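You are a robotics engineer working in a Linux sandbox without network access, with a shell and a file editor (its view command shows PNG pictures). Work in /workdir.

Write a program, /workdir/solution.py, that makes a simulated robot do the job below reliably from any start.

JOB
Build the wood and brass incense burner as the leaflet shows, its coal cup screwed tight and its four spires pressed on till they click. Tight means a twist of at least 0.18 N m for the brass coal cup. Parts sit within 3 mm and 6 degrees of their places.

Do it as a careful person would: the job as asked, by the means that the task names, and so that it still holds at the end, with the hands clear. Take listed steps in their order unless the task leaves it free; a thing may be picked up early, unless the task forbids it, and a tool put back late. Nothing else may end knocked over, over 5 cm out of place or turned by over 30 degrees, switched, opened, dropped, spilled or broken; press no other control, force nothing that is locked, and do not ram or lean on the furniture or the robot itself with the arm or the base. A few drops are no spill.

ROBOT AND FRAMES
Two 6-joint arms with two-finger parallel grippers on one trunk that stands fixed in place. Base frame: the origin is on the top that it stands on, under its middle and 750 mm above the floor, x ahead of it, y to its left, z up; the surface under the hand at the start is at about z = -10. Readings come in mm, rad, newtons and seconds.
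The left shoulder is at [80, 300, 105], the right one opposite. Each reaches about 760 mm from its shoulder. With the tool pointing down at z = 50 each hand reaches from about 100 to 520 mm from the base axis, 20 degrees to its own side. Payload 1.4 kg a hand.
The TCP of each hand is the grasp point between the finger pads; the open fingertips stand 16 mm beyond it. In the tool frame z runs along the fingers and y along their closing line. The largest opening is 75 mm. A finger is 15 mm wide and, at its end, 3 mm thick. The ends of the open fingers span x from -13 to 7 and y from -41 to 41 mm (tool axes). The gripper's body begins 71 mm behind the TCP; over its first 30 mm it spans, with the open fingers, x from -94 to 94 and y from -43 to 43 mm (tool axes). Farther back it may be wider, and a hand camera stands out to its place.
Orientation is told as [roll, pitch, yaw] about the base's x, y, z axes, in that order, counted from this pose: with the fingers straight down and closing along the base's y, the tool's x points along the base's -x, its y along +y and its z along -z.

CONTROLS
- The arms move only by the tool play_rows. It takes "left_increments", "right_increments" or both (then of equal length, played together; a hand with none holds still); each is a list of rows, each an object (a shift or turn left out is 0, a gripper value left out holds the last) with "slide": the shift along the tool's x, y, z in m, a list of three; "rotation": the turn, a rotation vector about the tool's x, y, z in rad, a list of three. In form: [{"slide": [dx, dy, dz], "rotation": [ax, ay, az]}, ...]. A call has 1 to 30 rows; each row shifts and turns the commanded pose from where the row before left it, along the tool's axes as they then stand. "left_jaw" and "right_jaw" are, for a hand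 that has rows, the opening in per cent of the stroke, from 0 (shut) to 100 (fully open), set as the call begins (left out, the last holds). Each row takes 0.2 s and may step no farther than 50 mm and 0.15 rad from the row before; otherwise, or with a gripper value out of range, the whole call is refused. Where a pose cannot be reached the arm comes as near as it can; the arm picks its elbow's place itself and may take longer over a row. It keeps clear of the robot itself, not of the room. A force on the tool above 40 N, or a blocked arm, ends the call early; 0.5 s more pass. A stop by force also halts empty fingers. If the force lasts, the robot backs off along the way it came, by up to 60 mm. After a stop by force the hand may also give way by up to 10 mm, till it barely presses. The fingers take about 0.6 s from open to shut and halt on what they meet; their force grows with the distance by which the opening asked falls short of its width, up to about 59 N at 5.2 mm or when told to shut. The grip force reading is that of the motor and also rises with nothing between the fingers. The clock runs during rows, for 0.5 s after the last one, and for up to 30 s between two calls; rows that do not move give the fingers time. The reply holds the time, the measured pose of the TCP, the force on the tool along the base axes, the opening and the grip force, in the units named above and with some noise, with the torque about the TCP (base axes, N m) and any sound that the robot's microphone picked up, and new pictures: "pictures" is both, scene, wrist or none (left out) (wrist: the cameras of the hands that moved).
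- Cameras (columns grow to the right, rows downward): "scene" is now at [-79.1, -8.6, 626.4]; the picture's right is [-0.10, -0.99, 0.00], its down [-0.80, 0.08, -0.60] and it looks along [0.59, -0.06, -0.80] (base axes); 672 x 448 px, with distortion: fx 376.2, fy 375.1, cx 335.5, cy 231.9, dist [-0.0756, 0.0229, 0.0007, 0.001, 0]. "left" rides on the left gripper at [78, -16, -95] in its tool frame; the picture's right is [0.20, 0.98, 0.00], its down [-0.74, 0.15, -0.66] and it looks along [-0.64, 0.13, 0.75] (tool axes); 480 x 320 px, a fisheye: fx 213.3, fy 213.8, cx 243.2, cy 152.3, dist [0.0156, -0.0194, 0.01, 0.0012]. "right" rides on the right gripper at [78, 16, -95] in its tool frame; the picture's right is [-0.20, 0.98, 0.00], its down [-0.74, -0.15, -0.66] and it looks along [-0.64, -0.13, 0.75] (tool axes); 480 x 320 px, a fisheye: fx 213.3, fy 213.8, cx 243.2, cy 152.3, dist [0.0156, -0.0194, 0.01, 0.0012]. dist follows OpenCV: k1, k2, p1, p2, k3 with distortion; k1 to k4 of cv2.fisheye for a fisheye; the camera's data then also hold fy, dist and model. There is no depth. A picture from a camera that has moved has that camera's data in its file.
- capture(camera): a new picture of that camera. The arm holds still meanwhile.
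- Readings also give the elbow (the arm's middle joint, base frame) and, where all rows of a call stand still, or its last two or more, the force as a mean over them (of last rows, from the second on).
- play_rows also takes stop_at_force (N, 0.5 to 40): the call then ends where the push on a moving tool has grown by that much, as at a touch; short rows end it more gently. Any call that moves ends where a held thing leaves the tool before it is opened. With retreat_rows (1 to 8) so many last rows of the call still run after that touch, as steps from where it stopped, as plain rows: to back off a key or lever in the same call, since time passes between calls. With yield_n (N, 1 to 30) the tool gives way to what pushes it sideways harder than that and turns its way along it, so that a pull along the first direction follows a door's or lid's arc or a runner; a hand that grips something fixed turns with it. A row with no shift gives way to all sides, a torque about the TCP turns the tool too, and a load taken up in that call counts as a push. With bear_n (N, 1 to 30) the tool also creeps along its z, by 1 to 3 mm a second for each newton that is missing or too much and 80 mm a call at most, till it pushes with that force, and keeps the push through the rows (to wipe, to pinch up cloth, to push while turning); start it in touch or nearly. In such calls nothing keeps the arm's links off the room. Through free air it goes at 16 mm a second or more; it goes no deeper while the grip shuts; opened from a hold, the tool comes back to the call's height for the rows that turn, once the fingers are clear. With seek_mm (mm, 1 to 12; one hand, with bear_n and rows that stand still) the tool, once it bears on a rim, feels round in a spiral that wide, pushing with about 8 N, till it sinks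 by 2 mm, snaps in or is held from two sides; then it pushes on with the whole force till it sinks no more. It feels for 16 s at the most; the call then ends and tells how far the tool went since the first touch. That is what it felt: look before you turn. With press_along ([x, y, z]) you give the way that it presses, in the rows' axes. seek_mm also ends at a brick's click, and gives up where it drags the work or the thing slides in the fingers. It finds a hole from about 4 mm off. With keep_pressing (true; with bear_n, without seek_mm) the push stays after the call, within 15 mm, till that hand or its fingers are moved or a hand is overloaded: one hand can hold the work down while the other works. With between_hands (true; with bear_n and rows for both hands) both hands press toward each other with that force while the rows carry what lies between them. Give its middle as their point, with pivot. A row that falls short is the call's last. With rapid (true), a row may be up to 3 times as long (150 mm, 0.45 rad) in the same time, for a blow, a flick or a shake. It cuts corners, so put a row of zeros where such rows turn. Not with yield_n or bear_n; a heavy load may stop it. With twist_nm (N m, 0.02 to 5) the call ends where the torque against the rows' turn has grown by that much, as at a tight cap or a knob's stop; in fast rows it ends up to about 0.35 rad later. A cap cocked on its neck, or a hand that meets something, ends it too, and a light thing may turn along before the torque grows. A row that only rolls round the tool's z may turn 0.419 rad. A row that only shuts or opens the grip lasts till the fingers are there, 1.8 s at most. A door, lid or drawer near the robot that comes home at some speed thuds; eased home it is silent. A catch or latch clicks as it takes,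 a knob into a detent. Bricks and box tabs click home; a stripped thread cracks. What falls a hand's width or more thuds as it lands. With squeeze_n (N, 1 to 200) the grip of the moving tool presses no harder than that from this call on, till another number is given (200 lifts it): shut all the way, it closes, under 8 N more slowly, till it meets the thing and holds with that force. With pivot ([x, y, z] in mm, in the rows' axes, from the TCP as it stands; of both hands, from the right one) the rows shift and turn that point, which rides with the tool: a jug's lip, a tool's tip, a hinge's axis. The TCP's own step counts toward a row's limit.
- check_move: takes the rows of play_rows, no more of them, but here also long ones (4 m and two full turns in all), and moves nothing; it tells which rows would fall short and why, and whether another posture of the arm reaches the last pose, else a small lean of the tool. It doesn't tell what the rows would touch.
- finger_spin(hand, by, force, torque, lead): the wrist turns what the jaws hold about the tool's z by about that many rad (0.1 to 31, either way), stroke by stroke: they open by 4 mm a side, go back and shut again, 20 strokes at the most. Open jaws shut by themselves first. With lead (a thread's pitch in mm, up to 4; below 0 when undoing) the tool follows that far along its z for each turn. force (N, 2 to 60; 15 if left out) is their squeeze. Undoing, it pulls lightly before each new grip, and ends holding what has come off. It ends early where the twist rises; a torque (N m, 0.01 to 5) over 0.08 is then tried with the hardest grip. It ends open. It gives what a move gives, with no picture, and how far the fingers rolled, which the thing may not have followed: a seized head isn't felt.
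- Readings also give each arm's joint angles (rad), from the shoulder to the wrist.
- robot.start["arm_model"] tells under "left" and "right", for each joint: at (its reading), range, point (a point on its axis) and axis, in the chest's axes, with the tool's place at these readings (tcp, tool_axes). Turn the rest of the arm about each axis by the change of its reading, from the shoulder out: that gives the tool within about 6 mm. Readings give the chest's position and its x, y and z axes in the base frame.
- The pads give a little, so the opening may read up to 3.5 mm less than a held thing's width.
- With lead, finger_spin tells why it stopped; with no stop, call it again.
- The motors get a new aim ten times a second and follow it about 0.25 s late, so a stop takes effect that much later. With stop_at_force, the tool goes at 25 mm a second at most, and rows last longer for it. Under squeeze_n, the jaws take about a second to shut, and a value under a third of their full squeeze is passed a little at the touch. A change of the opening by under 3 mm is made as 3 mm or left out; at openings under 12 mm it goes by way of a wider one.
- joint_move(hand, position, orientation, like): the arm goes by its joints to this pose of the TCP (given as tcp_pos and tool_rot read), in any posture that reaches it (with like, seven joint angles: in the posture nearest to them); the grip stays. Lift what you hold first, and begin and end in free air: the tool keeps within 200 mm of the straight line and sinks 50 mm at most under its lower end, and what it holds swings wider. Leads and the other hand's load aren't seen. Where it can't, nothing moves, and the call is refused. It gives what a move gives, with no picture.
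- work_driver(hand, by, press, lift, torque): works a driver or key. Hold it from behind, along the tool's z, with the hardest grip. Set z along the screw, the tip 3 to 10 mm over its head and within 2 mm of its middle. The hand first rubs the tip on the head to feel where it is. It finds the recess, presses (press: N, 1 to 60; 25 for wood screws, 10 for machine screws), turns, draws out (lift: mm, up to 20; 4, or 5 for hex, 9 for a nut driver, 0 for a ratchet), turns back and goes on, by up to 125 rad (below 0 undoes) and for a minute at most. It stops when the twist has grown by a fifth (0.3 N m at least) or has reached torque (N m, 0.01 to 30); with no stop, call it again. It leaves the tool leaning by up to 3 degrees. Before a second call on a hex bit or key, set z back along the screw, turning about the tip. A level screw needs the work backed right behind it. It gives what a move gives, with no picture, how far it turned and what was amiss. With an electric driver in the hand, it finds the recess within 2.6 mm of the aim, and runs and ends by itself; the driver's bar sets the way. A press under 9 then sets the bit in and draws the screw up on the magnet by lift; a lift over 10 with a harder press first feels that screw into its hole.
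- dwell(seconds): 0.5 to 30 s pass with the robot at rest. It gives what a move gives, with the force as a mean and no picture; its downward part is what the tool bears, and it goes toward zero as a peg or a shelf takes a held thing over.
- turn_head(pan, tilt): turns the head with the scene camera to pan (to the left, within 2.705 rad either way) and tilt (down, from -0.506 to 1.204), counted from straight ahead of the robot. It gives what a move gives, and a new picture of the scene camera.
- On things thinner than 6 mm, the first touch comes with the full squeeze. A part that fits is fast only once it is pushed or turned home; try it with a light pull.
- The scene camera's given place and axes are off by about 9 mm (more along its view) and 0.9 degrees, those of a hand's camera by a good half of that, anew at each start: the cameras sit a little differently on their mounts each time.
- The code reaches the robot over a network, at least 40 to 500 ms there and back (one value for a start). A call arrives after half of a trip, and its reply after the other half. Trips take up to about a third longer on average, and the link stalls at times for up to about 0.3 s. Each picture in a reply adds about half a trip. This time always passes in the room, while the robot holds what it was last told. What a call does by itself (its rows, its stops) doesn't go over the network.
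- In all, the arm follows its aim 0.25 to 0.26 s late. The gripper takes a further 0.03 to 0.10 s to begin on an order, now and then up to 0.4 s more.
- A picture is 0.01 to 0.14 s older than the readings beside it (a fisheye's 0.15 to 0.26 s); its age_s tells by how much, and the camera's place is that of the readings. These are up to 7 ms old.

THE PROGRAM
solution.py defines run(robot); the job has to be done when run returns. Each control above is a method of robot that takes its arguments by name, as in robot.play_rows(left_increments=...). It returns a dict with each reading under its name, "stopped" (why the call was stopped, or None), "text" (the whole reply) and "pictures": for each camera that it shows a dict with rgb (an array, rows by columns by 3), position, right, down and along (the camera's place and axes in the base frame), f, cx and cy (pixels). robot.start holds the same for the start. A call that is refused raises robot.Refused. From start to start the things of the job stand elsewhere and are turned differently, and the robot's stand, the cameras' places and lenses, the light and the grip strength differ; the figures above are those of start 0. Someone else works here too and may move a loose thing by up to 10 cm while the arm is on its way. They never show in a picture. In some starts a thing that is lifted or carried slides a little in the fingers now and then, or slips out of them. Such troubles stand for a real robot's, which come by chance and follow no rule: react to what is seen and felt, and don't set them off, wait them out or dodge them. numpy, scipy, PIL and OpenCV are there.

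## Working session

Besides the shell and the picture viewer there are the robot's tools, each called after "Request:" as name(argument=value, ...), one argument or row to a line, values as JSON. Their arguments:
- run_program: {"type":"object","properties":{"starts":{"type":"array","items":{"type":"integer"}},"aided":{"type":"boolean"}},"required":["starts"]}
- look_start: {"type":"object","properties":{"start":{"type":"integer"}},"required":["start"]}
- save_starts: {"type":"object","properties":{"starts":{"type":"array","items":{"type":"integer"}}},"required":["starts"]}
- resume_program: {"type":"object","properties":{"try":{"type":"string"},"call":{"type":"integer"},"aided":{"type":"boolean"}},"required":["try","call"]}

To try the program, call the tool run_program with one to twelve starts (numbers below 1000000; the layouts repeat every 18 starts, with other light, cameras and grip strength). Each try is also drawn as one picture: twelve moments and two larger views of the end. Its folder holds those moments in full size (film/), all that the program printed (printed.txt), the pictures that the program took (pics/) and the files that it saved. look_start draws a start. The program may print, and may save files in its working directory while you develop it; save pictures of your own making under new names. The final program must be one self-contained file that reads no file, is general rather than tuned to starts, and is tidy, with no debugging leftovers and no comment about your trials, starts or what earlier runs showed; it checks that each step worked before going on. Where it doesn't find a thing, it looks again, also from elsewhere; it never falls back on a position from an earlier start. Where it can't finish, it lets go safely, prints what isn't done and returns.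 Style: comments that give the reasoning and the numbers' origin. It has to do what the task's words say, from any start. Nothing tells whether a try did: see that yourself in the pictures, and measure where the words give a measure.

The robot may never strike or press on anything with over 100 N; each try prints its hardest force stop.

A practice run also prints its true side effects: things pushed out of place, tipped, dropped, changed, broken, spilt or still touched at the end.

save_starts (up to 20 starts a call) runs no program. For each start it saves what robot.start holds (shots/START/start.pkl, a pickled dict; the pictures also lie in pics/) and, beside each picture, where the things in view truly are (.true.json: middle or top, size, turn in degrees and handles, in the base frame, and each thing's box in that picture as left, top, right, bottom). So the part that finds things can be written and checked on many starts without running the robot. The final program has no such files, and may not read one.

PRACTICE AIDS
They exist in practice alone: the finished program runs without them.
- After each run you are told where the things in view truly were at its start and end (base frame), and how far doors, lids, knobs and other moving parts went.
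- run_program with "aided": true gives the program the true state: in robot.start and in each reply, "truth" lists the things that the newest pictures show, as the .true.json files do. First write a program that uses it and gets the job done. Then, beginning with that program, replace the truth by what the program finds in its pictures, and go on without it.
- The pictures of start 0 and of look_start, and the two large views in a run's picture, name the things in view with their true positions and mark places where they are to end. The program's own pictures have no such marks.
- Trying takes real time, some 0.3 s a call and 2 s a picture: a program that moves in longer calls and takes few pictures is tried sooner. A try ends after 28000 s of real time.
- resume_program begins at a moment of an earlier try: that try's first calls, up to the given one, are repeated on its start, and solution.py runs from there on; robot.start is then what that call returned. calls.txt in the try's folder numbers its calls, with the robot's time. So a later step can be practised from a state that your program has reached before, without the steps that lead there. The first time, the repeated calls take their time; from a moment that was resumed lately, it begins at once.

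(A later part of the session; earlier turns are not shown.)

```bash
cd /workdir && cat src/e_arm.py src/f_belief.py src/g_hand.py
```

```text
# --------------------------------------------------------------------------------------
# The arms: their kinematics, and the calls that move them.
# --------------------------------------------------------------------------------------

# From robot.start["arm_model"]: each joint's axis, its angle at zero, and the next link.
JOINTS = [(Z, 0, (20, 0, 0)), (Y, 0, (0, 0, 264)), (Y, -np.pi / 2, (245, 0, 60)),
          (Y, -np.pi / 2, (0, 0, -74)), (X, 0, (0, 0, 0)), (Z, 0, (-44, 0, -166.3))]
# The joints' ranges. The elbow is straight at 0.24, where the arm would lose its way.
LOWEST = np.array([-2.58, -1.535, 0.42, -1.535, -1.535, -2.059])
HIGHEST = np.array([2.58, 2.059, 3.054, 1.535, 1.535, 2.059])
# N mm for each radian that a joint is held off its command, as pressing on the table shows.
STIFFNESS = np.array([78, 78, 78, 10, 10, 10]) * 1e3
ROW_UNITS = np.repeat([1000, 1], 3)


def room(postures):
    """How far postures are from the nearest end of a joint."""
    return np.minimum(postures - LOWEST, HIGHEST - postures).min(-1)


class Mishap(Exception):
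    """A step did not go as it should, and has to be taken up anew."""


class Failure(Exception):
    """The job cannot be finished."""


class Arm:
    """One arm in the terms of its motors' readings."""

    def __init__(self, link, name, side):
        self.link, self.name, self.side = link, name, side
        self.base = np.array([60.0, 300.0 * side, 105.0])
        self.hear(link.reply)
        self.command = self.read  # rows add up on the commanded pose, which no reading tells
        self.adrift = True  # so it is only roughly known at first, and after a stop

    def hear(self, reply):
        axes = Rotation.from_euler('xyz', reply[self.name + '_tool_rot']).as_matrix() @ DOWN
        self.read = pose(reply[self.name + '_tcp_pos'], axes)
        self.load = np.r_[reply[self.name + '_wrist_force'],
                          1e3 * np.array(reply[self.name + '_wrist_torque'])]
        self.opening = reply[self.name + '_grip_width']

    def chain(self, angles):
        """The poses of the six links, each at its joint, and of the tool."""
        angles = np.asarray(angles, float)
        place, axes, frames = self.base, np.eye(3), []
        for number, (axis, zero, link) in enumerate(JOINTS):
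            axes = axes @ turn(axis, angles[..., number] + zero)
            frames.append(pose(place, axes))
            place = place + axes @ np.array(link, float)
        return frames + [pose(place, axes @ DOWN)]

    def solve(self, tool):
        """The joint angles, elbow up. Out of reach, the elbow comes out straight."""
        axes = tool[..., :3, :3] @ DOWN
        wrist = tool[..., :3, 3] - axes @ np.array(JOINTS[5][2]) - self.base
        first = bearing(wrist)
        rest = turn(Z, -first) @ axes
        pitch = np.arctan2(rest[..., 0, 2], rest[..., 2, 2])
        out = norm(wrist[..., :2]) - JOINTS[0][2][0] - JOINTS[3][2][2] * np.sin(pitch)
        high = wrist[..., 2] - JOINTS[3][2][2] * np.cos(pitch)
        upper, fore = norm(JOINTS[1][2]), norm(JOINTS[2][2])
        bend = np.arccos(np.clip((out ** 2 + high ** 2 - upper ** 2 - fore ** 2)
                                 / (2 * upper * fore), -1, 1))
        shoulder = np.arctan2(out, high) - np.arctan2(fore * np.sin(bend),
                                                      upper + fore * np.cos(bend))
        elbow = bend + np.arcsin(JOINTS[2][2][2] / fore)
        return np.stack([first, shoulder, elbow, pitch + np.pi - shoulder - elbow,
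                         -np.arcsin(np.clip(rest[..., 1, 2], -1, 1)),
                         np.arctan2(rest[..., 1, 0], rest[..., 1, 1])], -1)

    def jacobian(self, angles):
        """The tool's shift and turn along the base axes (rows) for each joint (columns)."""
        *links, tool = self.chain(angles)
        axes = np.array([link[:3, joint[0]] for link, joint in zip(links, JOINTS)])
        return np.c_[np.cross(axes, tool[:3, 3] - np.array(links)[:, :3, 3]), axes].T

    def lag(self):
        return self.solve(self.command) - self.solve(self.read)

    def give(self, point=(0, 0, 0), angles=None):
        """The joints' lag (rows) for each force and torque that a point of the tool exerts."""
        angles = self.solve(self.read) if angles is None else angles
        shift = adjoint(pose(-self.chain(angles)[-1][:3, :3] @ point))
        return (shift @ self.jacobian(angles) / STIFFNESS).T

    def recall(self):
        """After a call that ended early, the load tells where the command has been left."""
        self.command = self.chain(self.solve(self.read) - self.give() @ self.load)[-1]
        self.adrift = True

    def anchor(self):
        """In free air, a joint_move to the commanded pose makes sure of it again. That control
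        falls short near the joints' ends."""
        if room(self.solve(self.command)) > 0.15:
            angles = Rotation.from_matrix(self.command[:3, :3] @ DOWN).as_euler('xyz')
            with contextlib.suppress(Mishap):
                self.link.call('joint_move', hand=self.name, position=self.command[:3, 3].tolist(),
                               orientation=angles.tolist(),
                               like=self.link.reply[self.name + '_joint angles'])
                self.adrift = False

    def play(self, poses=(), opening=None, still=0, **options):
        """Command these poses, one a row. Returns why the arm stopped short, or None."""
        poses = [*poses] + [self.command, *poses][-1:] * still
        if opening is not None:
            options[self.name + '_jaw'] = float(np.clip(opening / 0.75, 0, 100))
        for first in range(0, len(poses), 30):
            rows = options[self.name + '_increments'] = []
            command = self.command
            for aim in poses[first:first + 30]:
                # The robot takes four decimals; the next row makes up for the rounding.
                step = (motion(command, aim) / ROW_UNITS).round(4)
                rows.append({'slide': step[:3].tolist(), 'rotation': step[3:].tolist()})
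                command = nudged(command, step * ROW_UNITS)
            reply = self.link.call('play_rows', **options)
            self.command = command
            trouble = reply['stopped'] or next(
                (reply[key] for key in reply if 'out of reach' in key), None)
            if trouble:
                self.recall()
                if 'now the measured one' in trouble:
                    self.command, self.adrift = self.read, False
                return str(trouble)
        return None

    def move(self, poses=(), **options):
        trouble = self.play(poses, **options)
        if trouble:
            raise Mishap(f'the {self.name} arm stopped: {trouble}')

    def line(self, end, step=25, angle=0.1):
        """Poses along a straight way from the commanded pose, at most a step apart."""
        way = motion(self.command, end)
        count = int(max(norm(way[:3]) / step, norm(way[3:]) / angle)) + 1
        return [between(self.command, end, (i + 1) / count) for i in range(count)]

    def sweep(self, postures, step=40, angle=0.13):
        """Poses through joint postures, easing off at each so that the soft arm does not swing."""
        poses, start = [], self.solve(self.command)
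        for end in postures:
            for count in itertools.count(1):
                shares = (1 - np.cos(np.linspace(0, np.pi, count + 1))) / 2
                way = self.chain(start + shares[:, None] * (end - start))[-1]
                steps = inverse(way[:-1]) @ way[1:]
                if norm(steps[:, :3, 3]).max() < step and norm(rotvec(steps[:, :3, :3])).max() < angle:
                    break
            poses, start = poses + list(way[1:]), end
        return poses


# --------------------------------------------------------------------------------------
# What is where. Arms and cameras are off by far more than the fits allow, so one Kalman
# filter estimates their errors together with the poses of all things.
# --------------------------------------------------------------------------------------

def variances(shifts, degrees):
    """The covariance of a small motion, from its standard deviations."""
    return np.diag(np.r_[np.ones(3) * shifts, np.ones(3) * degrees * DEG] ** 2)


def restated(spread, frame):
    """The covariance of a pose's small motion, restated for that of its parent."""
    return adjoint(frame) @ spread @ adjoint(frame).T


class Belief:
    """The joint covariance of the errors of all frames."""

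    def __init__(self):
        self.frames, self.cov = [], np.zeros((0, 0))

    def add(self, frame, spread):
        self.frames.append(frame)
        self.cov = np.pad(self.cov, (0, len(spread)))
        frame.slot = slice(len(self.cov) - len(spread), len(self.cov))
        self.cov[frame.slot, frame.slot] = spread

    def slopes(self, a, b):
        """The small motion of frame b, as seen from a, that each error gives."""
        return adjoint(inverse(b.pose)) @ (b.slopes() - a.slopes())

    def spread(self, a, b):
        slopes = self.slopes(a, b)
        return slopes @ self.cov @ slopes.T

    def chain(self, a, b):
        """The frames whose errors change the pose of b as seen from a."""
        slopes = self.slopes(a, b)
        return {frame for frame in self.frames if abs(slopes[:, frame.slot]).max() > 1e-6}

    def slack(self, frames):
        """What mishaps to these frames would add to the covariance."""
        return block_diag(*[frame.slack * (frame in frames) for frame in self.frames])

    def learn(self, a, b, found, after, noise):
        """Take in a fit of b's pose seen from a, which narrowed spread + noise down to after."""
        illusion = np.zeros(6)  # the share of the surprise that is put down to the fit itself
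        for _ in range(3):  # the slopes change a little as the frames move
            slopes = self.slopes(a, b)
            before = slopes @ self.cov @ slopes.T + noise
            gain = self.cov @ slopes.T @ inverse(before)
            surprise = motion(nudged(a.sees(b), illusion), found)
            illusion += noise @ inverse(before) @ surprise
            for frame in self.frames:
                frame.correct(gain[frame.slot] @ surprise)
        self.cov -= gain @ (before - after) @ gain.T
        self.cov = (self.cov + self.cov.T) / 2

    def tie(self, a, b, misses):
        """Take in that misses(b's pose seen from a), in standard deviations, are about zero."""
        values = np.array([misses(nudged(a.sees(b), step)) for step in 1e-5 * np.eye(7, 6)])
        slopes = (values[:6] - values[6]).T / 1e-5 @ self.slopes(a, b)
        gain = self.cov @ slopes.T @ inverse(slopes @ self.cov @ slopes.T + np.eye(len(slopes)))
        for frame in self.frames:
            frame.correct(-gain[frame.slot] @ values[6])
        self.cov -= gain @ slopes @ self.cov


class Frame:
    """An uncertain pose that rides on its parent, if it has one.

    Its slack is the covariance of a mishap that may have moved it unnoticed."""

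    def __init__(self, belief, parent, local, spread):
        self.belief, self.parent, self.local, self.slack = belief, parent, local, 0 * spread
        belief.add(self, spread)

    @property
    def pose(self):
        return self.parent.pose @ self.local if self.parent else self.local

    def rides_on(self, other):
        return self is other or bool(self.parent) and self.parent.rides_on(other)

    def sees(self, other):
        return inverse(self.pose) @ other.pose

    def own_slopes(self):
        return adjoint(self.pose)

    def slopes(self):
        """Its small motion about the base's origin for each error of the belief."""
        slopes = self.parent.slopes() if self.parent else np.zeros((6, len(self.belief.cov)))
        slopes[:, self.slot] = self.own_slopes()
        return slopes

    def correct(self, error):
        self.local = nudged(self.local, error)

    def loosen(self, spread):
        self.belief.cov[self.slot, self.slot] += spread

    def put(self, parent, local, spread):
        """Forget where it was."""
        self.parent, self.local = parent, local
        self.belief.cov[self.slot] = self.belief.cov[:, self.slot] = 0
        self.loosen(spread)

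    def attach(self, parent):
        """From now on it rides on another frame, with all the doubt that lies between them."""
        change = np.eye(len(self.belief.cov))
        change[self.slot] = self.belief.slopes(parent, self)
        self.belief.cov = change @ self.belief.cov @ change.T
        self.parent, self.local = parent, parent.sees(self)


class Linkage(Frame):
    """An arm's end on its stand. Each joint is off its reading by a fixed offset, by a sag
    that grows with the lever of the hand's weight, and by play that changes as it moves."""

    OFFSET = np.array([1.5, 1.5, 1.5, 2.5, 2.5, 2.5]) * DEG
    SAG = np.array([0.01, 0.6, 0.6, 1.0, 1.0, 0.01]) * DEG  # for 300 mm of lever
    PLAY = np.array([0.12, 0.12, 0.12, 0.22, 0.22, 0.22]) * DEG

    def __init__(self, belief, arm):
        self.arm, self.errors = arm, np.zeros((3, 6))
        self.angles = arm.solve(arm.read)
        stand = Frame(belief, None, pose(arm.base), variances(4, [1, 1, 0.01]))
        spread = np.diag(np.r_[self.OFFSET, self.SAG, self.PLAY] ** 2)
        super().__init__(belief, stand, shifted(arm.read, -arm.base), spread)
        self.slack = np.diag(np.r_[2 * self.PLAY, np.zeros(6), 2 * self.PLAY] ** 2)

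    def levers(self, angles):
        *links, tool = self.arm.chain(angles)
        weight = apply(tool, [-44, 0, -120])  # the gripper's motor
        return np.stack([np.cross(link[..., :3, joint[0]], weight - link[..., :3, 3])[..., 2]
                         for link, joint in zip(links, JOINTS)], -1) / 300

    def bend(self, angles):
        """What the joints truly stand at, beyond these readings."""
        offset, sag, play = self.errors
        return offset + sag * self.levers(angles) + play

    def own_slopes(self):
        joints = (adjoint(self.parent.pose @ pose(self.local[:3, 3]))
                  @ self.arm.jacobian(self.angles + self.bend(self.angles)))
        return np.hstack([joints, joints * self.levers(self.angles), joints])

    def correct(self, error):
        self.errors += error.reshape(3, 6)
        self.local = shifted(self.arm.chain(self.angles + self.bend(self.angles))[-1], -self.arm.base)

    def follow(self):
        """Take in the arm's new reading. The farther it went, the less is known of its play."""
        angles = self.arm.solve(self.arm.read)
        kept = np.exp(-norm(angles - self.angles) / 0.25)
        self.angles, cov = angles, self.belief.cov
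        play = slice(self.slot.stop - 6, self.slot.stop)
        cov[play] *= kept
        cov[:, play] *= kept
        cov[play, play] += np.diag((1 - kept ** 2) * self.PLAY ** 2)
        self.errors[2] *= kept
        self.correct(np.zeros(18))


class Thing(Frame):
    """A thing of some kind. It has no parent as long as its place is not known."""

    def __init__(self, belief, kind):
        super().__init__(belief, None, pose(), variances(1, 1))
        self.kind, self.fitted = kind, False

    @property
    def known(self):
        return self.parent.known if isinstance(self.parent, Thing) else bool(self.parent)

    @property
    def middle(self):
        return apply(self.pose, self.kind.body.middle)

    def level(self, shift, degrees, unevenness=0.01):
        """The covariance of its sliding and turning on a level face."""
        return restated(variances([shift, shift, unevenness], [unevenness, unevenness, degrees]),
                        inverse(self.pose) @ pose(self.middle))

    def lose(self):
        """Its place is no longer known. The last one is kept, to begin the search with."""
        self.parent, self.local = None, self.pose

    def reverse(self):
        """Call its other end the top, for a thing with two like ends."""
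        change = np.eye(len(self.belief.cov))
        change[self.slot, self.slot] = adjoint(self.kind.reversal)
        self.belief.cov = change @ self.belief.cov @ change.T
        self.local = self.local @ self.kind.reversal
        self.slack = restated(self.slack, self.kind.reversal)


# --------------------------------------------------------------------------------------
# The hands, in true poses.
# --------------------------------------------------------------------------------------

# Balls that cover an arm, from its pictures: the link (6 is the tool), the place, the radius.
ARM_BALLS = ([(1, (0, 0, z), 48) for z in (130, 175, 220, 264)]
             + [(2, (x, 0, 60), 44) for x in (50, 100, 150, 200, 245)]
             + [(3, (0, 0, -74), 42), (3, (55, 0, -65), 44), (6, (-44, 0, -125), 40)]
             + [(6, (x, y, -82), 22) for x in (-78, -55, -33, -10) for y in (-27, 0, 27)])
PARKED = np.array([0, -0.7, 1.8, 0.4, 0, 0])  # reared up, out of the scene camera's view


@functools.lru_cache(None)
def finger_balls(opening):
    """Rows of x, y, z and radius for balls that fill both fingers."""
    sections, balls = np.array(FINGER_SECTIONS)[::-1], []
    for z in (14, 8, 1, -7, -17, -29, -43, -59):
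        rear, front, inner, outer = (np.interp(z, sections[:, 0], column) for column in sections.T[1:])
        radius = (outer - inner) / 2 + 0.5
        count = int((front - rear) / max(2 * radius, 6)) + 1
        balls += [(x, side * (opening + inner + outer) / 2, z, radius) for side in (1, -1)
                  for x in np.linspace(rear + radius, front - radius, count)]
    return np.array(balls)


class Hand(Arm):
    """An arm with its gripper and its camera, moved by where they are believed to be."""

    def __init__(self, link, belief, name, side):
        super().__init__(link, name, side)
        self.linkage = Linkage(belief, self)
        self.tool = Frame(belief, self.linkage, pose(), variances(2, 0.7))
        mount = inverse(self.read) @ View(link.reply['pictures'][name]).given
        self.camera = Frame(belief, self.tool, mount, variances([3.5, 3.5, 7], 0.4))
        root = np.array([0, 0, -95])  # where the camera's bracket leaves the gripper
        self.cover = ARM_BALLS + [(6, root + share * (mount[:3, 3] - root), radius)
                                  for share, radius in ((0.3, 14), (0.6, 14), (1, 26))]
        self.held = None

    def parked(self):
        return norm(self.solve(self.command) - PARKED) < 0.15

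    def holds(self, kind):
        """Whether the opening suits a kind of part; the pads give by up to 3.5 mm."""
        return -5 < self.opening - kind.width < 3

    def posture(self, tools):
        """The joint readings that put the tool at these true poses."""
        ends = inverse(self.linkage.parent.pose) @ tools @ inverse(self.tool.local)
        angles = self.solve(shifted(ends, self.base))
        return angles - self.linkage.bend(angles)

    def balls(self, postures, opening=None, skin=None):
        """Middles and radii of balls that cover the arm, and if asked its fingers and load."""
        stand = self.linkage.parent.pose @ pose(-self.base)
        links = [stand @ link for link in self.chain(postures + self.linkage.bend(postures))]
        links[6] = links[6] @ self.tool.local
        middles = [apply(links[link], [place]) for link, place, _ in self.cover]
        radii = [radius for *_, radius in self.cover]
        if opening is not None:
            middles.append(apply(links[6], finger_balls(round(opening))[:, :3]))
            radii += list(finger_balls(round(opening))[:, 3])
        if skin is not None:
            middles.append(apply(links[6], skin))
            radii += [3] * len(skin)
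        return np.concatenate(middles, -2), np.array(radii)

    def nudge(self, tool, step=8, **options):
        """Move the command by as much as the tool is off a pose."""
        angles = self.solve(self.command) + self.posture(tool) - self.solve(self.read)
        angles = np.clip(angles, LOWEST - 0.1 * np.eye(6)[2], HIGHEST)
        self.move(self.line(self.chain(angles)[-1], step), **options)

    def burden(self):
        """The joints' lag under the weight of the held thing."""
        if not self.held:
            return 0
        kind = self.held.kind
        return self.give(apply(self.held.local, kind.body.middle))[:, Z] * kind.weight

    def push(self):
        """The force and torque that the held thing's lower end exerts, or else the fingertips.

        The joints' lag tells this better than the force reading. Friction blurs it by 0.3
        degrees and the command by 0.7 mm, so the likeliest push is taken, not the exact one."""
        give = self.give(self.held.local[:3, 3] if self.held else 8 * UP)
        likely = np.diag([4.0, 4, 15, 100, 100, 300]) ** 2
        blur = inverse(self.jacobian(self.solve(self.read)))[:, :3] * (3 if self.adrift else 0.7)
        spread = give @ likely @ give.T + blur @ blur.T + np.eye(6) * (0.3 * DEG) ** 2
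        return likely @ give.T @ inverse(spread) @ (self.lag() - self.burden())

    def reach(self, tool, point=(0, 0, 8), within=0.6):
        """Bring a point of the tool to its place, though the joints stick and slip."""
        for _ in range(8):
            if norm((apply(tool, point) - apply(self.tool.pose, point)) * [1, 1, 0.6]) < within:
                break
            self.nudge(tool)
            if norm(self.push()[:3]) > 7:
                raise Mishap(f'the {self.name} hand met something on its way')

    def exert(self, tool, point, force):
        """Take a pose in which a point of the tool presses down with a force.

        A command that merely went deeper would make the soft wrist push sideways too."""
        angles = self.posture(tool)
        angles = np.clip(angles - force * self.give(point, angles)[:, Z], LOWEST, HIGHEST)
        self.move(self.line(self.chain(angles)[-1], 5, 0.13))
```

```bash
cd /workdir && cat src/h_world.py src/i_search.py
```

```text
# --------------------------------------------------------------------------------------
# The table with all that is on it: looking at it, and keeping clear of it.
# --------------------------------------------------------------------------------------

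# The robot's own fixed parts: the camera's pole, and the arms' feet on their plates.
FIXTURES = ([Body(FINGER, [(0, 0), (52, 0), (52, 80), (38, 90), (38, 250), (0, 250)]),
             Body(FINGER, [(0, 0), (60, 0), (60, 450), (0, 450)], at=(-45, 0, 250))]
            + [Body(FINGER, [(0, 0), (45, 0), (45, 60), (62, 75), (62, 148), (0, 148)], at=(60, y, 0))
               for y in (300, -300)]
            + [Body(FINGER, [(0, 0), (42, 0), (42, 14), (0, 14)], True, (60, y + dy, -10))
               for y in (300, -300) for dy in (-60, 0, 60)])
SEEN = 0.45  # a thing is taken as seen when this share of its edges lies where it should


class World:
    """The link to the robot, and all that is known of it and of the things."""

    def __init__(self, robot):
        self.robot, self.reply = robot, robot.start
        self.belief = Belief()
        # The top lies up to a centimetre under the base's origin.
        self.table = Frame(self.belief, None, pose(-5 * UP), variances([0.01, 0.01, 4], 0.01))
        self.hands = [Hand(self, self.belief, 'left', 1), Hand(self, self.belief, 'right', -1)]
        self.neck = Frame(self.belief, None, pose(), variances(0, 0))
        self.eye = Frame(self.belief, self.neck, pose(), variances([6, 6, 12], 0.8))
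        self.stock = [Thing(self.belief, kind) for kind in
                      [LEAFLET, FOOT, HEAD, HOLDER, TIN, CUP, DOME, SPINDLE] + [PILLAR, SPIRE] * 4]
        self.heard = ''
        self.setbacks, self.dice = 0, np.random.default_rng(0)
        for hand in self.hands:
            self.see_fingers(hand, View(robot.start['pictures'][hand.name]))

    @property
    def things(self):
        return [thing for thing in self.stock if thing.known]

    def all(self, kind):
        return [thing for thing in self.stock if thing.kind is kind]

    def call(self, control, **arguments):
        try:
            self.reply = getattr(self.robot, control)(**arguments)
        except self.robot.Refused as refusal:
            raise Mishap(f'{control} was refused: {refusal}') from refusal
        self.heard += str(self.reply.get('heard') or '')
        for hand in self.hands:
            hand.hear(self.reply)
            hand.linkage.follow()
        return self.reply

    def picture(self, hand=None):
        """A new picture from a hand's camera, or from the scene camera, and that camera."""
        name = hand.name if hand else 'scene'
        view = View(self.robot.capture(camera=name)['pictures'][name])
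        if not hand:
            self.neck.local = view.given
        return view, hand.camera if hand else self.eye

    def see_fingers(self, hand, view):
        """The fingers' outline tells how the camera sits on its mount."""
        noise = variances(0.3, 0.2)
        fit = Fit(view, [(fingers(hand.opening, 3), hand.camera.sees(hand.tool))],
                  self.belief.spread(hand.camera, hand.tool) + noise)
        if fit.quality > SEEN:
            self.belief.learn(hand.camera, hand.tool, fit.frame, fit.spread, noise)

    def scene(self, camera, but=()):
        """All that a camera may have in view, in its frame."""
        eye = inverse(camera.pose)
        scene = [(thing.kind.shape, eye @ thing.pose) for thing in self.things if thing not in but]
        for hand in self.hands:
            middles, radii = hand.balls(hand.linkage.angles)
            count = len(ARM_BALLS) if camera is hand.camera else None
            scene += [(fingers(hand.opening), eye @ hand.tool.pose),
                      (Shape([Balls(middles[:count], radii[:count])]), eye)]
        return scene

    def see(self, view, camera, thing):
        """Correct the belief by a thing's outline.

        Returns how well it fits, 0 if it is not there, or None if it is hidden."""
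        start = camera.sees(thing)
        # What a fit cannot know: the model's size is good to 0.3 per cent, which tells as distance.
        middle = thing.kind.body.middle
        noise = variances(0.15, 0.25)
        noise[:3, :3] += np.outer(*[0.003 * (inverse(start)[:3, 3] - middle)] * 2)
        noise = restated(noise, pose(middle))
        scene = [(thing.kind.shape, start)] + self.scene(camera, [thing])
        tight = self.belief.spread(camera, thing) + noise
        # What other things in this picture have shown to be in place cannot have moved.
        doubted = self.belief.chain(camera, thing) - view.confirmed
        slack, slopes = self.belief.slack(doubted), self.belief.slopes(camera, thing)
        fit, loose = Fit(view, scene, tight), Fit(view, scene, tight + slopes @ slack @ slopes.T)
        if (loose.quality > max(SEEN, fit.quality - 0.03)
                and loose.evidence(loose.prior) > loose.evidence(tight) + 5):
            fit = loose
        if fit.quality <= SEEN or fit.surprise() > 40:
            return 0 if fit.visible() else None
        self.belief.cov += slack * (fit is loose)
        self.belief.learn(camera, thing, fit.frame, fit.spread, noise)
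        view.confirmed |= doubted
        return fit.quality

    def look(self, hand, things):
        """Take a picture and look for these things in it, in their order. Returns those seen."""
        view, camera = self.picture(hand)
        return [thing for thing in things if self.see(view, camera, thing)]

    def around(self, place, reach):
        """The things near a place, the large ones, which fix the camera's pose best, first."""
        near = [thing for thing in self.things if thing.kind not in (LEAFLET, TIN)
                and norm(thing.middle - place) < reach + thing.kind.body.extent]
        return sorted(near, key=lambda thing: -thing.kind.body.extent)

    def gaps(self, points, but=()):
        """How far points are from the nearest fixture or thing."""
        gaps = np.min([body.distance(points) for body in FIXTURES], 0)
        for thing in self.things:
            if thing not in but:
                local = apply(inverse(thing.pose), points)
                for body in thing.kind.shape.bodies:
                    gaps = np.minimum(gaps, body.distance(local))
        return gaps

    def clearance(self, hand, postures, opening, but=(), skin=None):
        """How near the arm, and the skin of what it holds, come to anything in each posture."""
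        middles, radii = hand.balls(postures, opening, skin)
        bulky = len(hand.cover)
        heights = middles[..., 2] - self.table.pose[2, 3]
        heights[..., bulky:] += 20  # fingers and load are meant to come near the table
        gaps = np.minimum(heights, self.gaps(middles, but))
        other = self.hands[hand is self.hands[0]]
        for middle, radius in zip(*other.balls(PARKED)):
            gaps[..., :bulky] = np.minimum(gaps[..., :bulky],
                                           norm(middles[..., :bulky, :] - middle) - radius - 20)
        own = norm(middles[..., :4, :] - middles[..., bulky - 1:bulky, :]) - radii[:4] - 16
        return np.minimum((gaps - radii).min(-1), own.min(-1))  # own: camera against upper arm

    def route(self, hand, goal, opening):
        """Postures that lead to a goal high over the things, by the shortest way that is clear."""
        start = hand.solve(hand.command)
        skin = apply(hand.held.local, hand.held.kind.skin) if hand.held else None

        def stops(end):
            tools = shifted(hand.chain(end)[-1], np.outer([0, 40, 80, 130, 190, 260], UP))
            raised = np.clip(hand.solve(tools), np.minimum(end, LOWEST + 0.1),
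                             np.maximum(end, HIGHEST - 0.06))
            drawn = [[end[0], *posture] for posture in ([-0.25, 1.4, 1.3, 0, 0], PARKED[1:])]
            return [tuple(posture) for posture in np.vstack([raised, drawn])]

        @functools.lru_cache(None)
        def risk(a, b):
            """By how much a leg falls short of 30 mm from things and of 110 mm over the table,
            so as to clear a thing that has been moved too. Less is asked near the way's ends."""
            postures = np.linspace(a, b, int(norm(np.subtract(a, b)) / 0.04) + 2)
            tools = hand.chain(postures)[-1]
            away = norm(tools[:, None, :3, 3] - ends).min(1)
            aside = norm(tools[:, None, :2, 3] - ends[:, :2]).min(1)
            low = apply(tools, [[0, 0, 16]] if skin is None else skin)[..., 2].min(1)
            gaps = self.clearance(hand, postures, opening, [hand.held], skin)
            return max(0, (np.minimum(30, 0.35 * away) - gaps).max(),
                       (np.minimum(110, 0.8 * aside) - low).max() / 8)

        def length(way):
            return norm(np.diff([start, *way], axis=0)).sum()

        ends = hand.chain(np.array([start, goal]))[-1][:, :3, 3]
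        best, least = None, np.inf
        for way in sorted(itertools.product(stops(start), stops(goal), [tuple(goal)]), key=length):
            if length(way) < least:
                danger = max(risk(a, b) for a, b in zip((tuple(start),) + way, way))
                if length(way) + danger < least and danger < 18:
                    best, least = way, length(way) + danger
        if best is None:
            raise Mishap(f'there is no clear way for the {hand.name} arm')
        return [np.array(b) for a, b in zip((start,) + best, best) if norm(np.subtract(a, b)) > 1e-3]

    def travel(self, hand, goal, opening=None):
        """Go to a posture through free air, with the other arm out of the way."""
        other = self.hands[hand is self.hands[0]]
        if goal is not PARKED:
            self.park(other)
        for _ in range(3):
            way = self.route(hand, goal, max(hand.opening, opening or 0))
            trouble = hand.play(hand.sweep(way, *((30, 0.11) if hand.held else ())), opening, 1)
            if not trouble:
                return hand.anchor()
            if self.reply['stopped']:  # a row that merely fell short is worth another try
                break
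        raise Mishap(f'the {hand.name} arm stopped: {trouble}')

    def park(self, hand):
        if not hand.parked():
            self.travel(hand, PARKED)


# --------------------------------------------------------------------------------------
# Search: finding things on the table by their colours and silhouettes.
# --------------------------------------------------------------------------------------

# A tint is the pair of logarithms of red over green and green over blue. The table's stays
# under 0.12, in shadow too. Each material's points its own way: (degrees, how much they vary).
HUES = {RED: (8, 13), WOOD: (30, 20), BEECH: (56, 7), BRASS: (73, 13)}
Sighting = collections.namedtuple('Sighting', 'score thing frame')


class Search:
    """Goes over one picture for the things whose places are not known."""

    def __init__(self, world, view, camera):
        self.world, self.view, self.camera = world, view, camera
        tint = -np.diff(np.log(view.colour + 0.04))
        self.hue, self.depth = bearing(tint) / DEG, norm(tint)
        self.mask()

    def mask(self):
        """Make the maps to match against. What arms or known things cover has no say in them."""
        grid = np.mgrid[:self.view.size[0]:2, :self.view.size[1]:2].T + 0.5
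        pixels = grid.reshape(-1, 2)
        owner = trace(self.world.scene(self.camera), self.view.rays(pixels))[2]
        free = ((owner < 0) & self.view.shows(pixels, 0)).reshape(grid.shape[:2])
        self.free = cv2.erode(cv2.resize(free.astype(np.float32), self.view.size), None)
        # Dark wood pales where it shines, and the table has light stains: light needs more tint.
        light = self.view.colour[..., 1]
        self.coloured = (self.free * (abs(self.hue - 40) < 60)
                         * np.clip(self.depth / 0.12 / (0.3 + light) - 1, 0, 1))
        self.bare = self.free * (self.depth < 0.2) * (light > DARK)
        # A pixel votes 1 for its own material, about 0 for another, and the table votes -1.
        self.votes = {material: self.coloured * (0.9 + 1.1 * np.exp(-((self.hue - hue) / spread) ** 2 / 2))
                      - self.free for material, (hue, spread) in HUES.items()}

    def pixels(self, points):
        """Where points, given in the table's frame, appear."""
        return self.view.pixels(apply(self.camera.sees(self.world.table), points))

    @staticmethod
    def read(image, pixels):
        return cv2.remap(image.astype(np.float32), pixels.astype(np.float32), None, cv2.INTER_LINEAR)

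    def patches(self, image, height, radius, count=8):
        """The places in reach where a map, laid flat at a height, has a patch of some size."""
        x, y = np.mgrid[-200:900:4, -900:900:4]
        places = np.stack([x, y, np.full(x.shape, height)], -1)
        flat, bare = (self.read(each, self.pixels(places)) for each in (image, self.bare))
        peaks = cv2.GaussianBlur(flat, (0, 0), radius / 6) - cv2.GaussianBlur(flat, (0, 0), radius / 3)
        found = ((peaks == ndimage.maximum_filter(peaks, 7)) & (peaks > 0.05)
                 & (cv2.GaussianBlur(bare, (0, 0), radius / 2) > 0.25)
                 & (np.hypot(x - 60, abs(y) - 300) < 750))
        return places[found][np.argsort(-peaks[found])[:count]]

    def find_leaflet(self, leaflet):
        """Its pictures are darker than the paper 45 mm to either side of each. It has to be
        found before the parts, or they might be taken for them."""
        best, most = None, 0.17
        offsets = np.mgrid[-20:21:5, -20:21:5, :1].reshape(3, -1, 1).transpose(1, 2, 0)
        for place in self.patches(self.coloured, LEAFLET_PRINT[0, 2], 35, 30):
            axes = turn(Z, bearing(place) + np.arange(-150, -29, 3) * DEG)
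            frames = (pose(place + offsets, axes) @ pose(-LEAFLET_PRINT[0])).reshape(-1, 4, 4)
            left, *inked, right = (self.read(self.view.colour[..., 2], self.pixels(
                apply(frames, LEAFLET_PRINT + [x, 0, 0]))) for x in (-45, -12, 0, 12, 45))
            scores = np.clip(np.minimum(left, right) - inked, 0, 0.4).mean((0, 2))
            if scores.max() > most:
                best, most = frames[scores.argmax()], scores.max()
        if best is not None:
            self.adopt(leaflet, best)
            self.mask()

    def match(self, thing, frame):
        """Slide the silhouette of a thing, with all that it carries, to where it fits best."""
        seen = self.camera.sees(self.world.table) @ frame
        family = [(other.kind, seen @ thing.sees(other)) for other in self.world.stock
                  if other.rides_on(thing)]
        corners = np.vstack([self.view.pixels(apply(at, kind.skin)) for kind, at in family])
        low, high = corners.min(0), corners.max(0)
        step = max(0.7, (high - low).max() / 32)
        size = ((high - low) / step).astype(int)
        grid = low + step * np.mgrid[-16:size[0] + 17, -16:size[1] + 17].T
        inner = grid[9:-9, 9:-9]
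        _, material, owner = (a.reshape(inner.shape[:2]) for a in trace(
            [(kind.shape, at) for kind, at in family], self.view.rays(inner.reshape(-1, 2))))
        gap = ndimage.distance_transform_edt(owner < 0)
        inside, rim = gap == 0, (gap > 1.5 / step) & (gap < 5.5)

        def total(image, where):
            return cv2.matchTemplate(self.read(image, grid), where.astype(np.float32), cv2.TM_CCORR)

        scores = (sum(total(self.votes[m], material == m) for m in np.unique(material[inside]))
                  - total(self.coloured, rim) / 2)
        best = np.unravel_index(scores.argmax(), scores.shape)
        shown = total(self.free, inside)[best]
        # It has to be mostly in view, of the right colours, and mostly surrounded by our table.
        if (shown <= 0.7 * inside.sum() or scores[best] < 0.3 * shown
                or total(self.bare, rim)[best] < 0.55 * rim.sum()):
            return None
        middle = apply(frame, thing.kind.body.middle)
        eye = self.world.table.sees(self.camera)
        ray = eye[:3, :3] @ self.view.rays([self.pixels(middle) + step * np.subtract(best[::-1], 9)])[0]
        distance = (middle[2] - eye[2, 3]) / ray[2]
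        return Sighting(scores[best] * (step * distance / self.view.focal[0]) ** 2, thing,
                        shifted(frame, eye[:3, 3] + distance * ray - middle))

    def sightings(self, thing):
        kind, table, scene = thing.kind, self.camera.sees(self.world.table), self.world.scene(self.camera)
        for rest in kind.rests:
            headings = SPINS[::2] if rest else SPINS[:6] if kind.body.square else SPINS[:1]
            # A square thing is taken to have turned least, so that its load stays where it is.
            frames = kind.resting(rest, bearing(thing.local[:3, 0]) + headings - 45 * DEG)
            height = apply(frames[0], kind.body.middle)[2]
            for place in self.patches(np.maximum(self.votes[kind.body.material], 0), height,
                                      0.6 * kind.body.extent):
                found = [self.match(thing, frame) for frame in shifted(frames, place * [1, 1, 0])]
                # Silhouettes of kindred shapes differ by a tenth, so the edges have a say too.
                for score, _, frame in sorted(filter(None, found), key=lambda s: -s.score)[:3]:
                    spread = restated(variances([4, 4, 0.5], [0.5, 0.5, 10]),
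                                      inverse(frame) @ pose(apply(frame, kind.body.middle)))
                    fit = Fit(self.view, [(kind.shape, table @ frame)] + scene, spread)
                    yield Sighting(score * (0.3 + fit.quality) * (1 if rest == kind.rests[0] else 0.8),
                                   thing, frame)

    def find_parts(self):
        """Give each patch to the kind that explains most of it."""
        lost = {thing.kind: thing for thing in self.world.stock
                if not thing.parent and thing.kind is not LEAFLET}
        sightings = [sighting for thing in lost.values() for sighting in self.sightings(thing)]
        count = len(self.world.things)
        for _, like, frame in sorted(sightings, key=lambda sighting: -sighting.score):
            thing = next((thing for thing in self.world.all(like.kind) if not thing.parent), None)
            if thing and self.match(thing, frame):
                if self.adopt(thing, frame) == 0:
                    thing.parent = None
                self.mask()
        if len(self.world.things) > count:  # that may have freed the outline of a neighbour
            self.find_parts()

    def adopt(self, thing, frame):
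        """Put a thing on the table where the picture shows it, and fit its edges."""
        world = self.world
        thing.put(world.table, frame, variances(0.15, 0.15))
        thing.loosen(thing.level(50, 30))
        thing.slack = thing.level(10, 8)
        shown, weights = self.camera.sees(thing), np.linalg.cholesky(inverse(thing.level(3, 8, 50))).T
        world.belief.tie(self.camera, thing, lambda seen: weights @ motion(shown, seen))
        return world.see(self.view, self.camera, thing)
```

```bash
cd /workdir && cat src/j_plan.py src/k_survey.py
```

```text
# --------------------------------------------------------------------------------------
# Planning: which hand takes a thing how, so that it can also put it where it is to go.
# Costs are about 1 for an awkward but sound choice, and infinite for an impossible one.
# --------------------------------------------------------------------------------------

def wide(kind):
    """The opening in which a hand comes to a thing and leaves it."""
    return min(kind.width + 18, 75)


def backed(tools, distance):
    """Tools drawn back, half along the fingers and half upward: the grasp stays in view."""
    return shifted(tools, distance * unit(UP - tools[..., :3, 2]))


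def awkwardness(world, hand, stages, thing, caution=1):
    """The cost of each of some alternatives, given the tool's poses (stages x alternatives).

    A plan is made with caution, so that it still holds when things are seen better."""
    postures = hand.posture(np.array(stages))
    spare = room(postures).min(0)
    costs = np.full(len(spare), np.inf)
    able = spare > 0.01 + 0.03 * caution
    if able.any():
        postures = postures[:, able]
        gap = world.clearance(hand, postures, wide(thing.kind), [thing]).min(0)
        stretch = np.maximum(1 - postures[0, :, 2], 0)  # a straight arm is soft and inexact
        costs[able] = np.where(gap > 1.5 * caution - 0.5, 3 * np.exp(-spare[able] / 0.07) + 6 * np.exp(-gap / 4)
                               + postures[0, :, 4:] ** 2 @ [0.4, 0.08] + stretch, np.inf)
    # After setbacks chance has a say, so that the same failing choice is not made for ever.
    return costs + 0.3 * caution * min(world.setbacks, 4) * world.dice.random(len(costs))


def grips(world, kind, frame):
    """The ways to hold a thing that rests in a pose: its own pose (which end counts as its
    top), the grip, the tool's poses that give that grip, and its cost."""
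    ends = [frame, frame @ kind.reversal] if kind in (PILLAR, SPINDLE) else [frame]
    for end in ends:
        if lean(end) < 20 * DEG:
            for hold, cost in kind.grips:
                yield end, hold, spun(end, kind.spins) @ hold, cost
        elif lean(end) < 150 * DEG and not kind.body.square:
            point = apply(end, UP * kind.hold)
            for side, tilt in itertools.product((0, np.pi), range(-39, 40, 13)):
                # The fingertips, 16 mm past the TCP and 11 wide, stay 1.5 mm over the table.
                height = point[2] - world.table.pose[2, 3] - 1.5 - 5.5 * abs(np.sin(tilt * DEG))
                depth = max(kind.depth, 16 - height / np.cos(tilt * DEG))
                tool = grip(point, depth, tilt, turn(Z, bearing(end[:3, 2]) + side))
                yield end, inverse(end) @ tool, tool[None], (tilt / 40) ** 2


def takings(world, hand, thing, tools, caution=1):
    return awkwardness(world, hand, [tools, backed(tools, 20), backed(tools, 50),
                                     shifted(tools, 30 * UP)], thing, caution)


class Goal:
    """Seats on a base, in every spin, of which any will do for a kind of thing."""

    def __init__(self, kind, base, seats):
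        self.base, self.travel = base, kind.travel if isinstance(base, Thing) else 5
        self.seats = np.concatenate([spun(seat, kind.spins) for seat in seats])


def puttings(world, hand, thing, hold, goal, caution=1):
    """The cost of putting a thing, held in some grip, into each seat of a goal."""
    seats = goal.base.pose @ goal.seats
    tools = seats @ hold
    above = shifted(tools, (goal.travel + 12) * UP)
    stages = [tools, backed(tools, 20), backed(tools, 45), above]
    costs = awkwardness(world, hand, stages, thing, caution)
    if np.isfinite(costs).any():  # the hand's camera should see where the thing goes in
        mouths = seats[:, :3, 3] + (goal.travel + 3) * UP
        sight = np.linspace(mouths, (above @ hand.camera.local)[:, :3, 3], 20)[2:14]
        costs += 0.7 * (world.gaps(sight, [thing]).min(0) < 4)
        if thing.kind is CUP and goal.base is not world.table:  # it needs room to be turned
            costs += 6 / (costs < costs.min() + 1.5).sum()
    return costs


Way = collections.namedtuple('Way', 'cost thing hand end tool goal', defaults=[np.inf] + [None] * 5)


def direct_way(world, thing, frame, goal):
    """The best way to take a thing from a pose straight to a goal."""
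    best = Way()
    for hand, (end, hold, tools, cost) in itertools.product(world.hands, grips(world, thing.kind, frame)):
        costs = cost + takings(world, hand, thing, tools)
        if costs.min() < best.cost:
            costs += puttings(world, hand, thing, hold, goal).min()
        if costs.min() < best.cost:
            best = Way(costs.min(), thing, hand, end, tools[costs.argmin()], goal)
    return best


def free_spots(world, thing):
    """Poses in which a thing can rest on the table between the arms, the best places first."""
    kind = thing.kind
    places = np.array([[x, y, 0] for x in range(200, 461, 35) for y in range(-175, 176, 35)])
    free = world.gaps(apply(world.table.pose, places + 8 * UP), [thing]) - kind.body.extent
    for _ in range(4):
        best = (np.minimum(free, 45) - norm(places - [290, 0, 0]) / 20).argmax()
        if free[best] < 10:
            break
        place = places[best]
        free[norm(places - place) < 90] = -np.inf
        if kind in (PILLAR, SPIRE):  # these stand too unsteadily
            yield from (pose(place + kind.radius * UP, turn(Z, SPINS[::3]) @ turn(Y, np.pi / 2))
                        @ pose(-kind.body.middle))
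        else:
            yield from pose(place, turn(Z, SPINS[:6 if kind.body.square else 1:2]))


def plan(world, things, goal):
    """The best way for one of some things to a goal, or to a spot from which it can go on."""
    best = min((direct_way(world, thing, thing.pose, goal) for thing in things),
               key=lambda way: way.cost)
    detour = 3.0  # setting down and taking up again is worth avoiding
    for thing in things:
        for spot in free_spots(world, thing):
            if best.cost < detour + 2.5:
                break
            first = direct_way(world, thing, thing.pose, Goal(thing.kind, world.table, [spot]))
            cost = first.cost + detour
            if cost < best.cost:
                cost += direct_way(world, thing, world.table.pose @ spot, goal).cost
            if cost < best.cost:
                best = first._replace(cost=cost)
        if best.hand:
            return best
    raise Mishap(f'no hand can bring the {things[0].kind.name} to its place')


# --------------------------------------------------------------------------------------
# Looking round for the things, at the start and whenever one is not where it was.
# --------------------------------------------------------------------------------------

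PANS = (0, 0.75, -0.75)  # with a tilt of 0.95 rad these views cover all that the arms reach
TOUR = [(250, 0)] + [(x, y * side) for side in (1, -1) for x, y in
                     ((450, 130), (250, 280), (430, 450), (220, 560), (0, 520), (80, 130))]


class Survey(World):

    def vacant(self, thing, base, seats):
        """The seats on a base that no other thing of the same kind has taken."""
        taken = [base.sees(other)[:2, 3] for other in self.all(thing.kind)
                 if other.parent is base and other is not thing]
        return [seat for seat in seats if all(norm(seat[:2, 3] - place) > 15 for place in taken)]

    def seat(self, thing, base, seat):
        thing.put(base, seat, variances([0.4, 0.4, 1], 1))
        thing.slack = variances(2, 3)

    def scan(self, hand=None):
        """Take a picture, forget what has left its place on the table, and look for the lost."""
        view, camera = self.picture(hand)
        for thing in self.around(camera.pose[:3, 3], 300 if hand else np.inf):
            if self.see(view, camera, thing) == 0 and thing.parent is self.table and not hand:
                thing.lose()
        Search(self, view, camera).find_parts()
        # What has slipped from the fingers may have dropped into a seat.
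        for thing in self.stock:
            if hand and thing.kind in SEATS:
                for kind, seats in [SEATS[thing.kind]] + [(HOLDER, HOLDER_SEATS)] * (thing.kind is PILLAR):
                    base, = self.all(kind)
                    for seat in self.vacant(thing, base, seats):
                        if not thing.parent and base in view.confirmed:
                            self.seat(thing, base, seat)
                            if not self.see(view, camera, thing):
                                thing.lose()

    def face(self, pan):
        self.call('turn_head', pan=float(pan), tilt=0.95)

    def hover(self, place, thing):
        """Bring a free hand's camera to some 270 mm from a place. Returns that hand."""
        choices = []
        for hand, tilt in itertools.product(self.hands, (-35, -15, 5)):
            tools = (pose(place, turn(Z, SPINS)) @ grip(0 * UP, 0, tilt)
                     @ pose(1.2 * hand.camera.local[:3, 3]))
            costs = awkwardness(self, hand, [tools], thing) + (np.inf if hand.held else 0)
            choices.append(Way(costs.min(), hand=hand, tool=tools[costs.argmin()]))
        best = min(choices, key=lambda way: way.cost)
        if np.isinf(best.cost):
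            raise Mishap('no hand can look there')
        self.travel(best.hand, best.hand.posture(best.tool), 75)
        return best.hand

    def viewpoints(self, thing):
        """Move on from one view to the next, each time giving the hand whose camera has it,
        or None for the scene camera."""
        yield from [hand for hand in self.hands if not hand.parked()] + [None]
        if thing.pose[:2, 3].any():  # it has been seen before
            with contextlib.suppress(Mishap):
                yield self.hover(np.minimum(thing.middle, [np.inf, np.inf, 80]), thing)
        for hand in self.hands:
            self.park(hand)
        for pan in PANS:
            yield self.face(pan)
        for hand, swivel in itertools.product(self.hands, (1.0, -0.7)):  # parked arms hide a strip
            with contextlib.suppress(Mishap):
                self.travel(hand, PARKED + swivel * hand.side * np.eye(6)[0])
                yield self.face(PANS[hand.side])
        for x, y in TOUR:
            with contextlib.suppress(Mishap):
                yield self.hover([x, y, 60], thing)

    def find(self, thing):
        """Look from more and more places till a thing is found, then face the burner again."""
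        if thing.known:
            return
        for hand in self.viewpoints(thing):
            self.scan(hand)
            if thing.known:
                return self.face(bearing(self.all(FOOT)[0].middle - self.eye.pose[:3, 3]))
        raise Failure(f'the {thing.kind.name} cannot be found')

    def take_stock(self):
        for hand in self.hands:
            # Nothing is known yet. Rearing at the shoulder takes a hand up and no farther out.
            hand.play(hand.sweep([hand.solve(hand.command) + [0, -0.5, 0.1, 0, 0, 0]]))
            self.park(hand)
        (leaflet,), (holder,), (foot,) = map(self.all, (LEAFLET, HOLDER, FOOT))
        for pillar, seat in zip(self.all(PILLAR), HOLDER_SEATS):
            self.seat(pillar, holder, seat)  # each is looked at closely before it is taken
        for pan in PANS:
            if not leaflet.known:
                self.face(pan)
                Search(self, *self.picture()).find_leaflet(leaflet)
        for pan in PANS:
            if len(self.things) < len(self.stock):
                self.face(pan)
                Search(self, *self.picture()).find_parts()
        self.face(bearing(foot.middle - self.eye.pose[:3, 3]))
```

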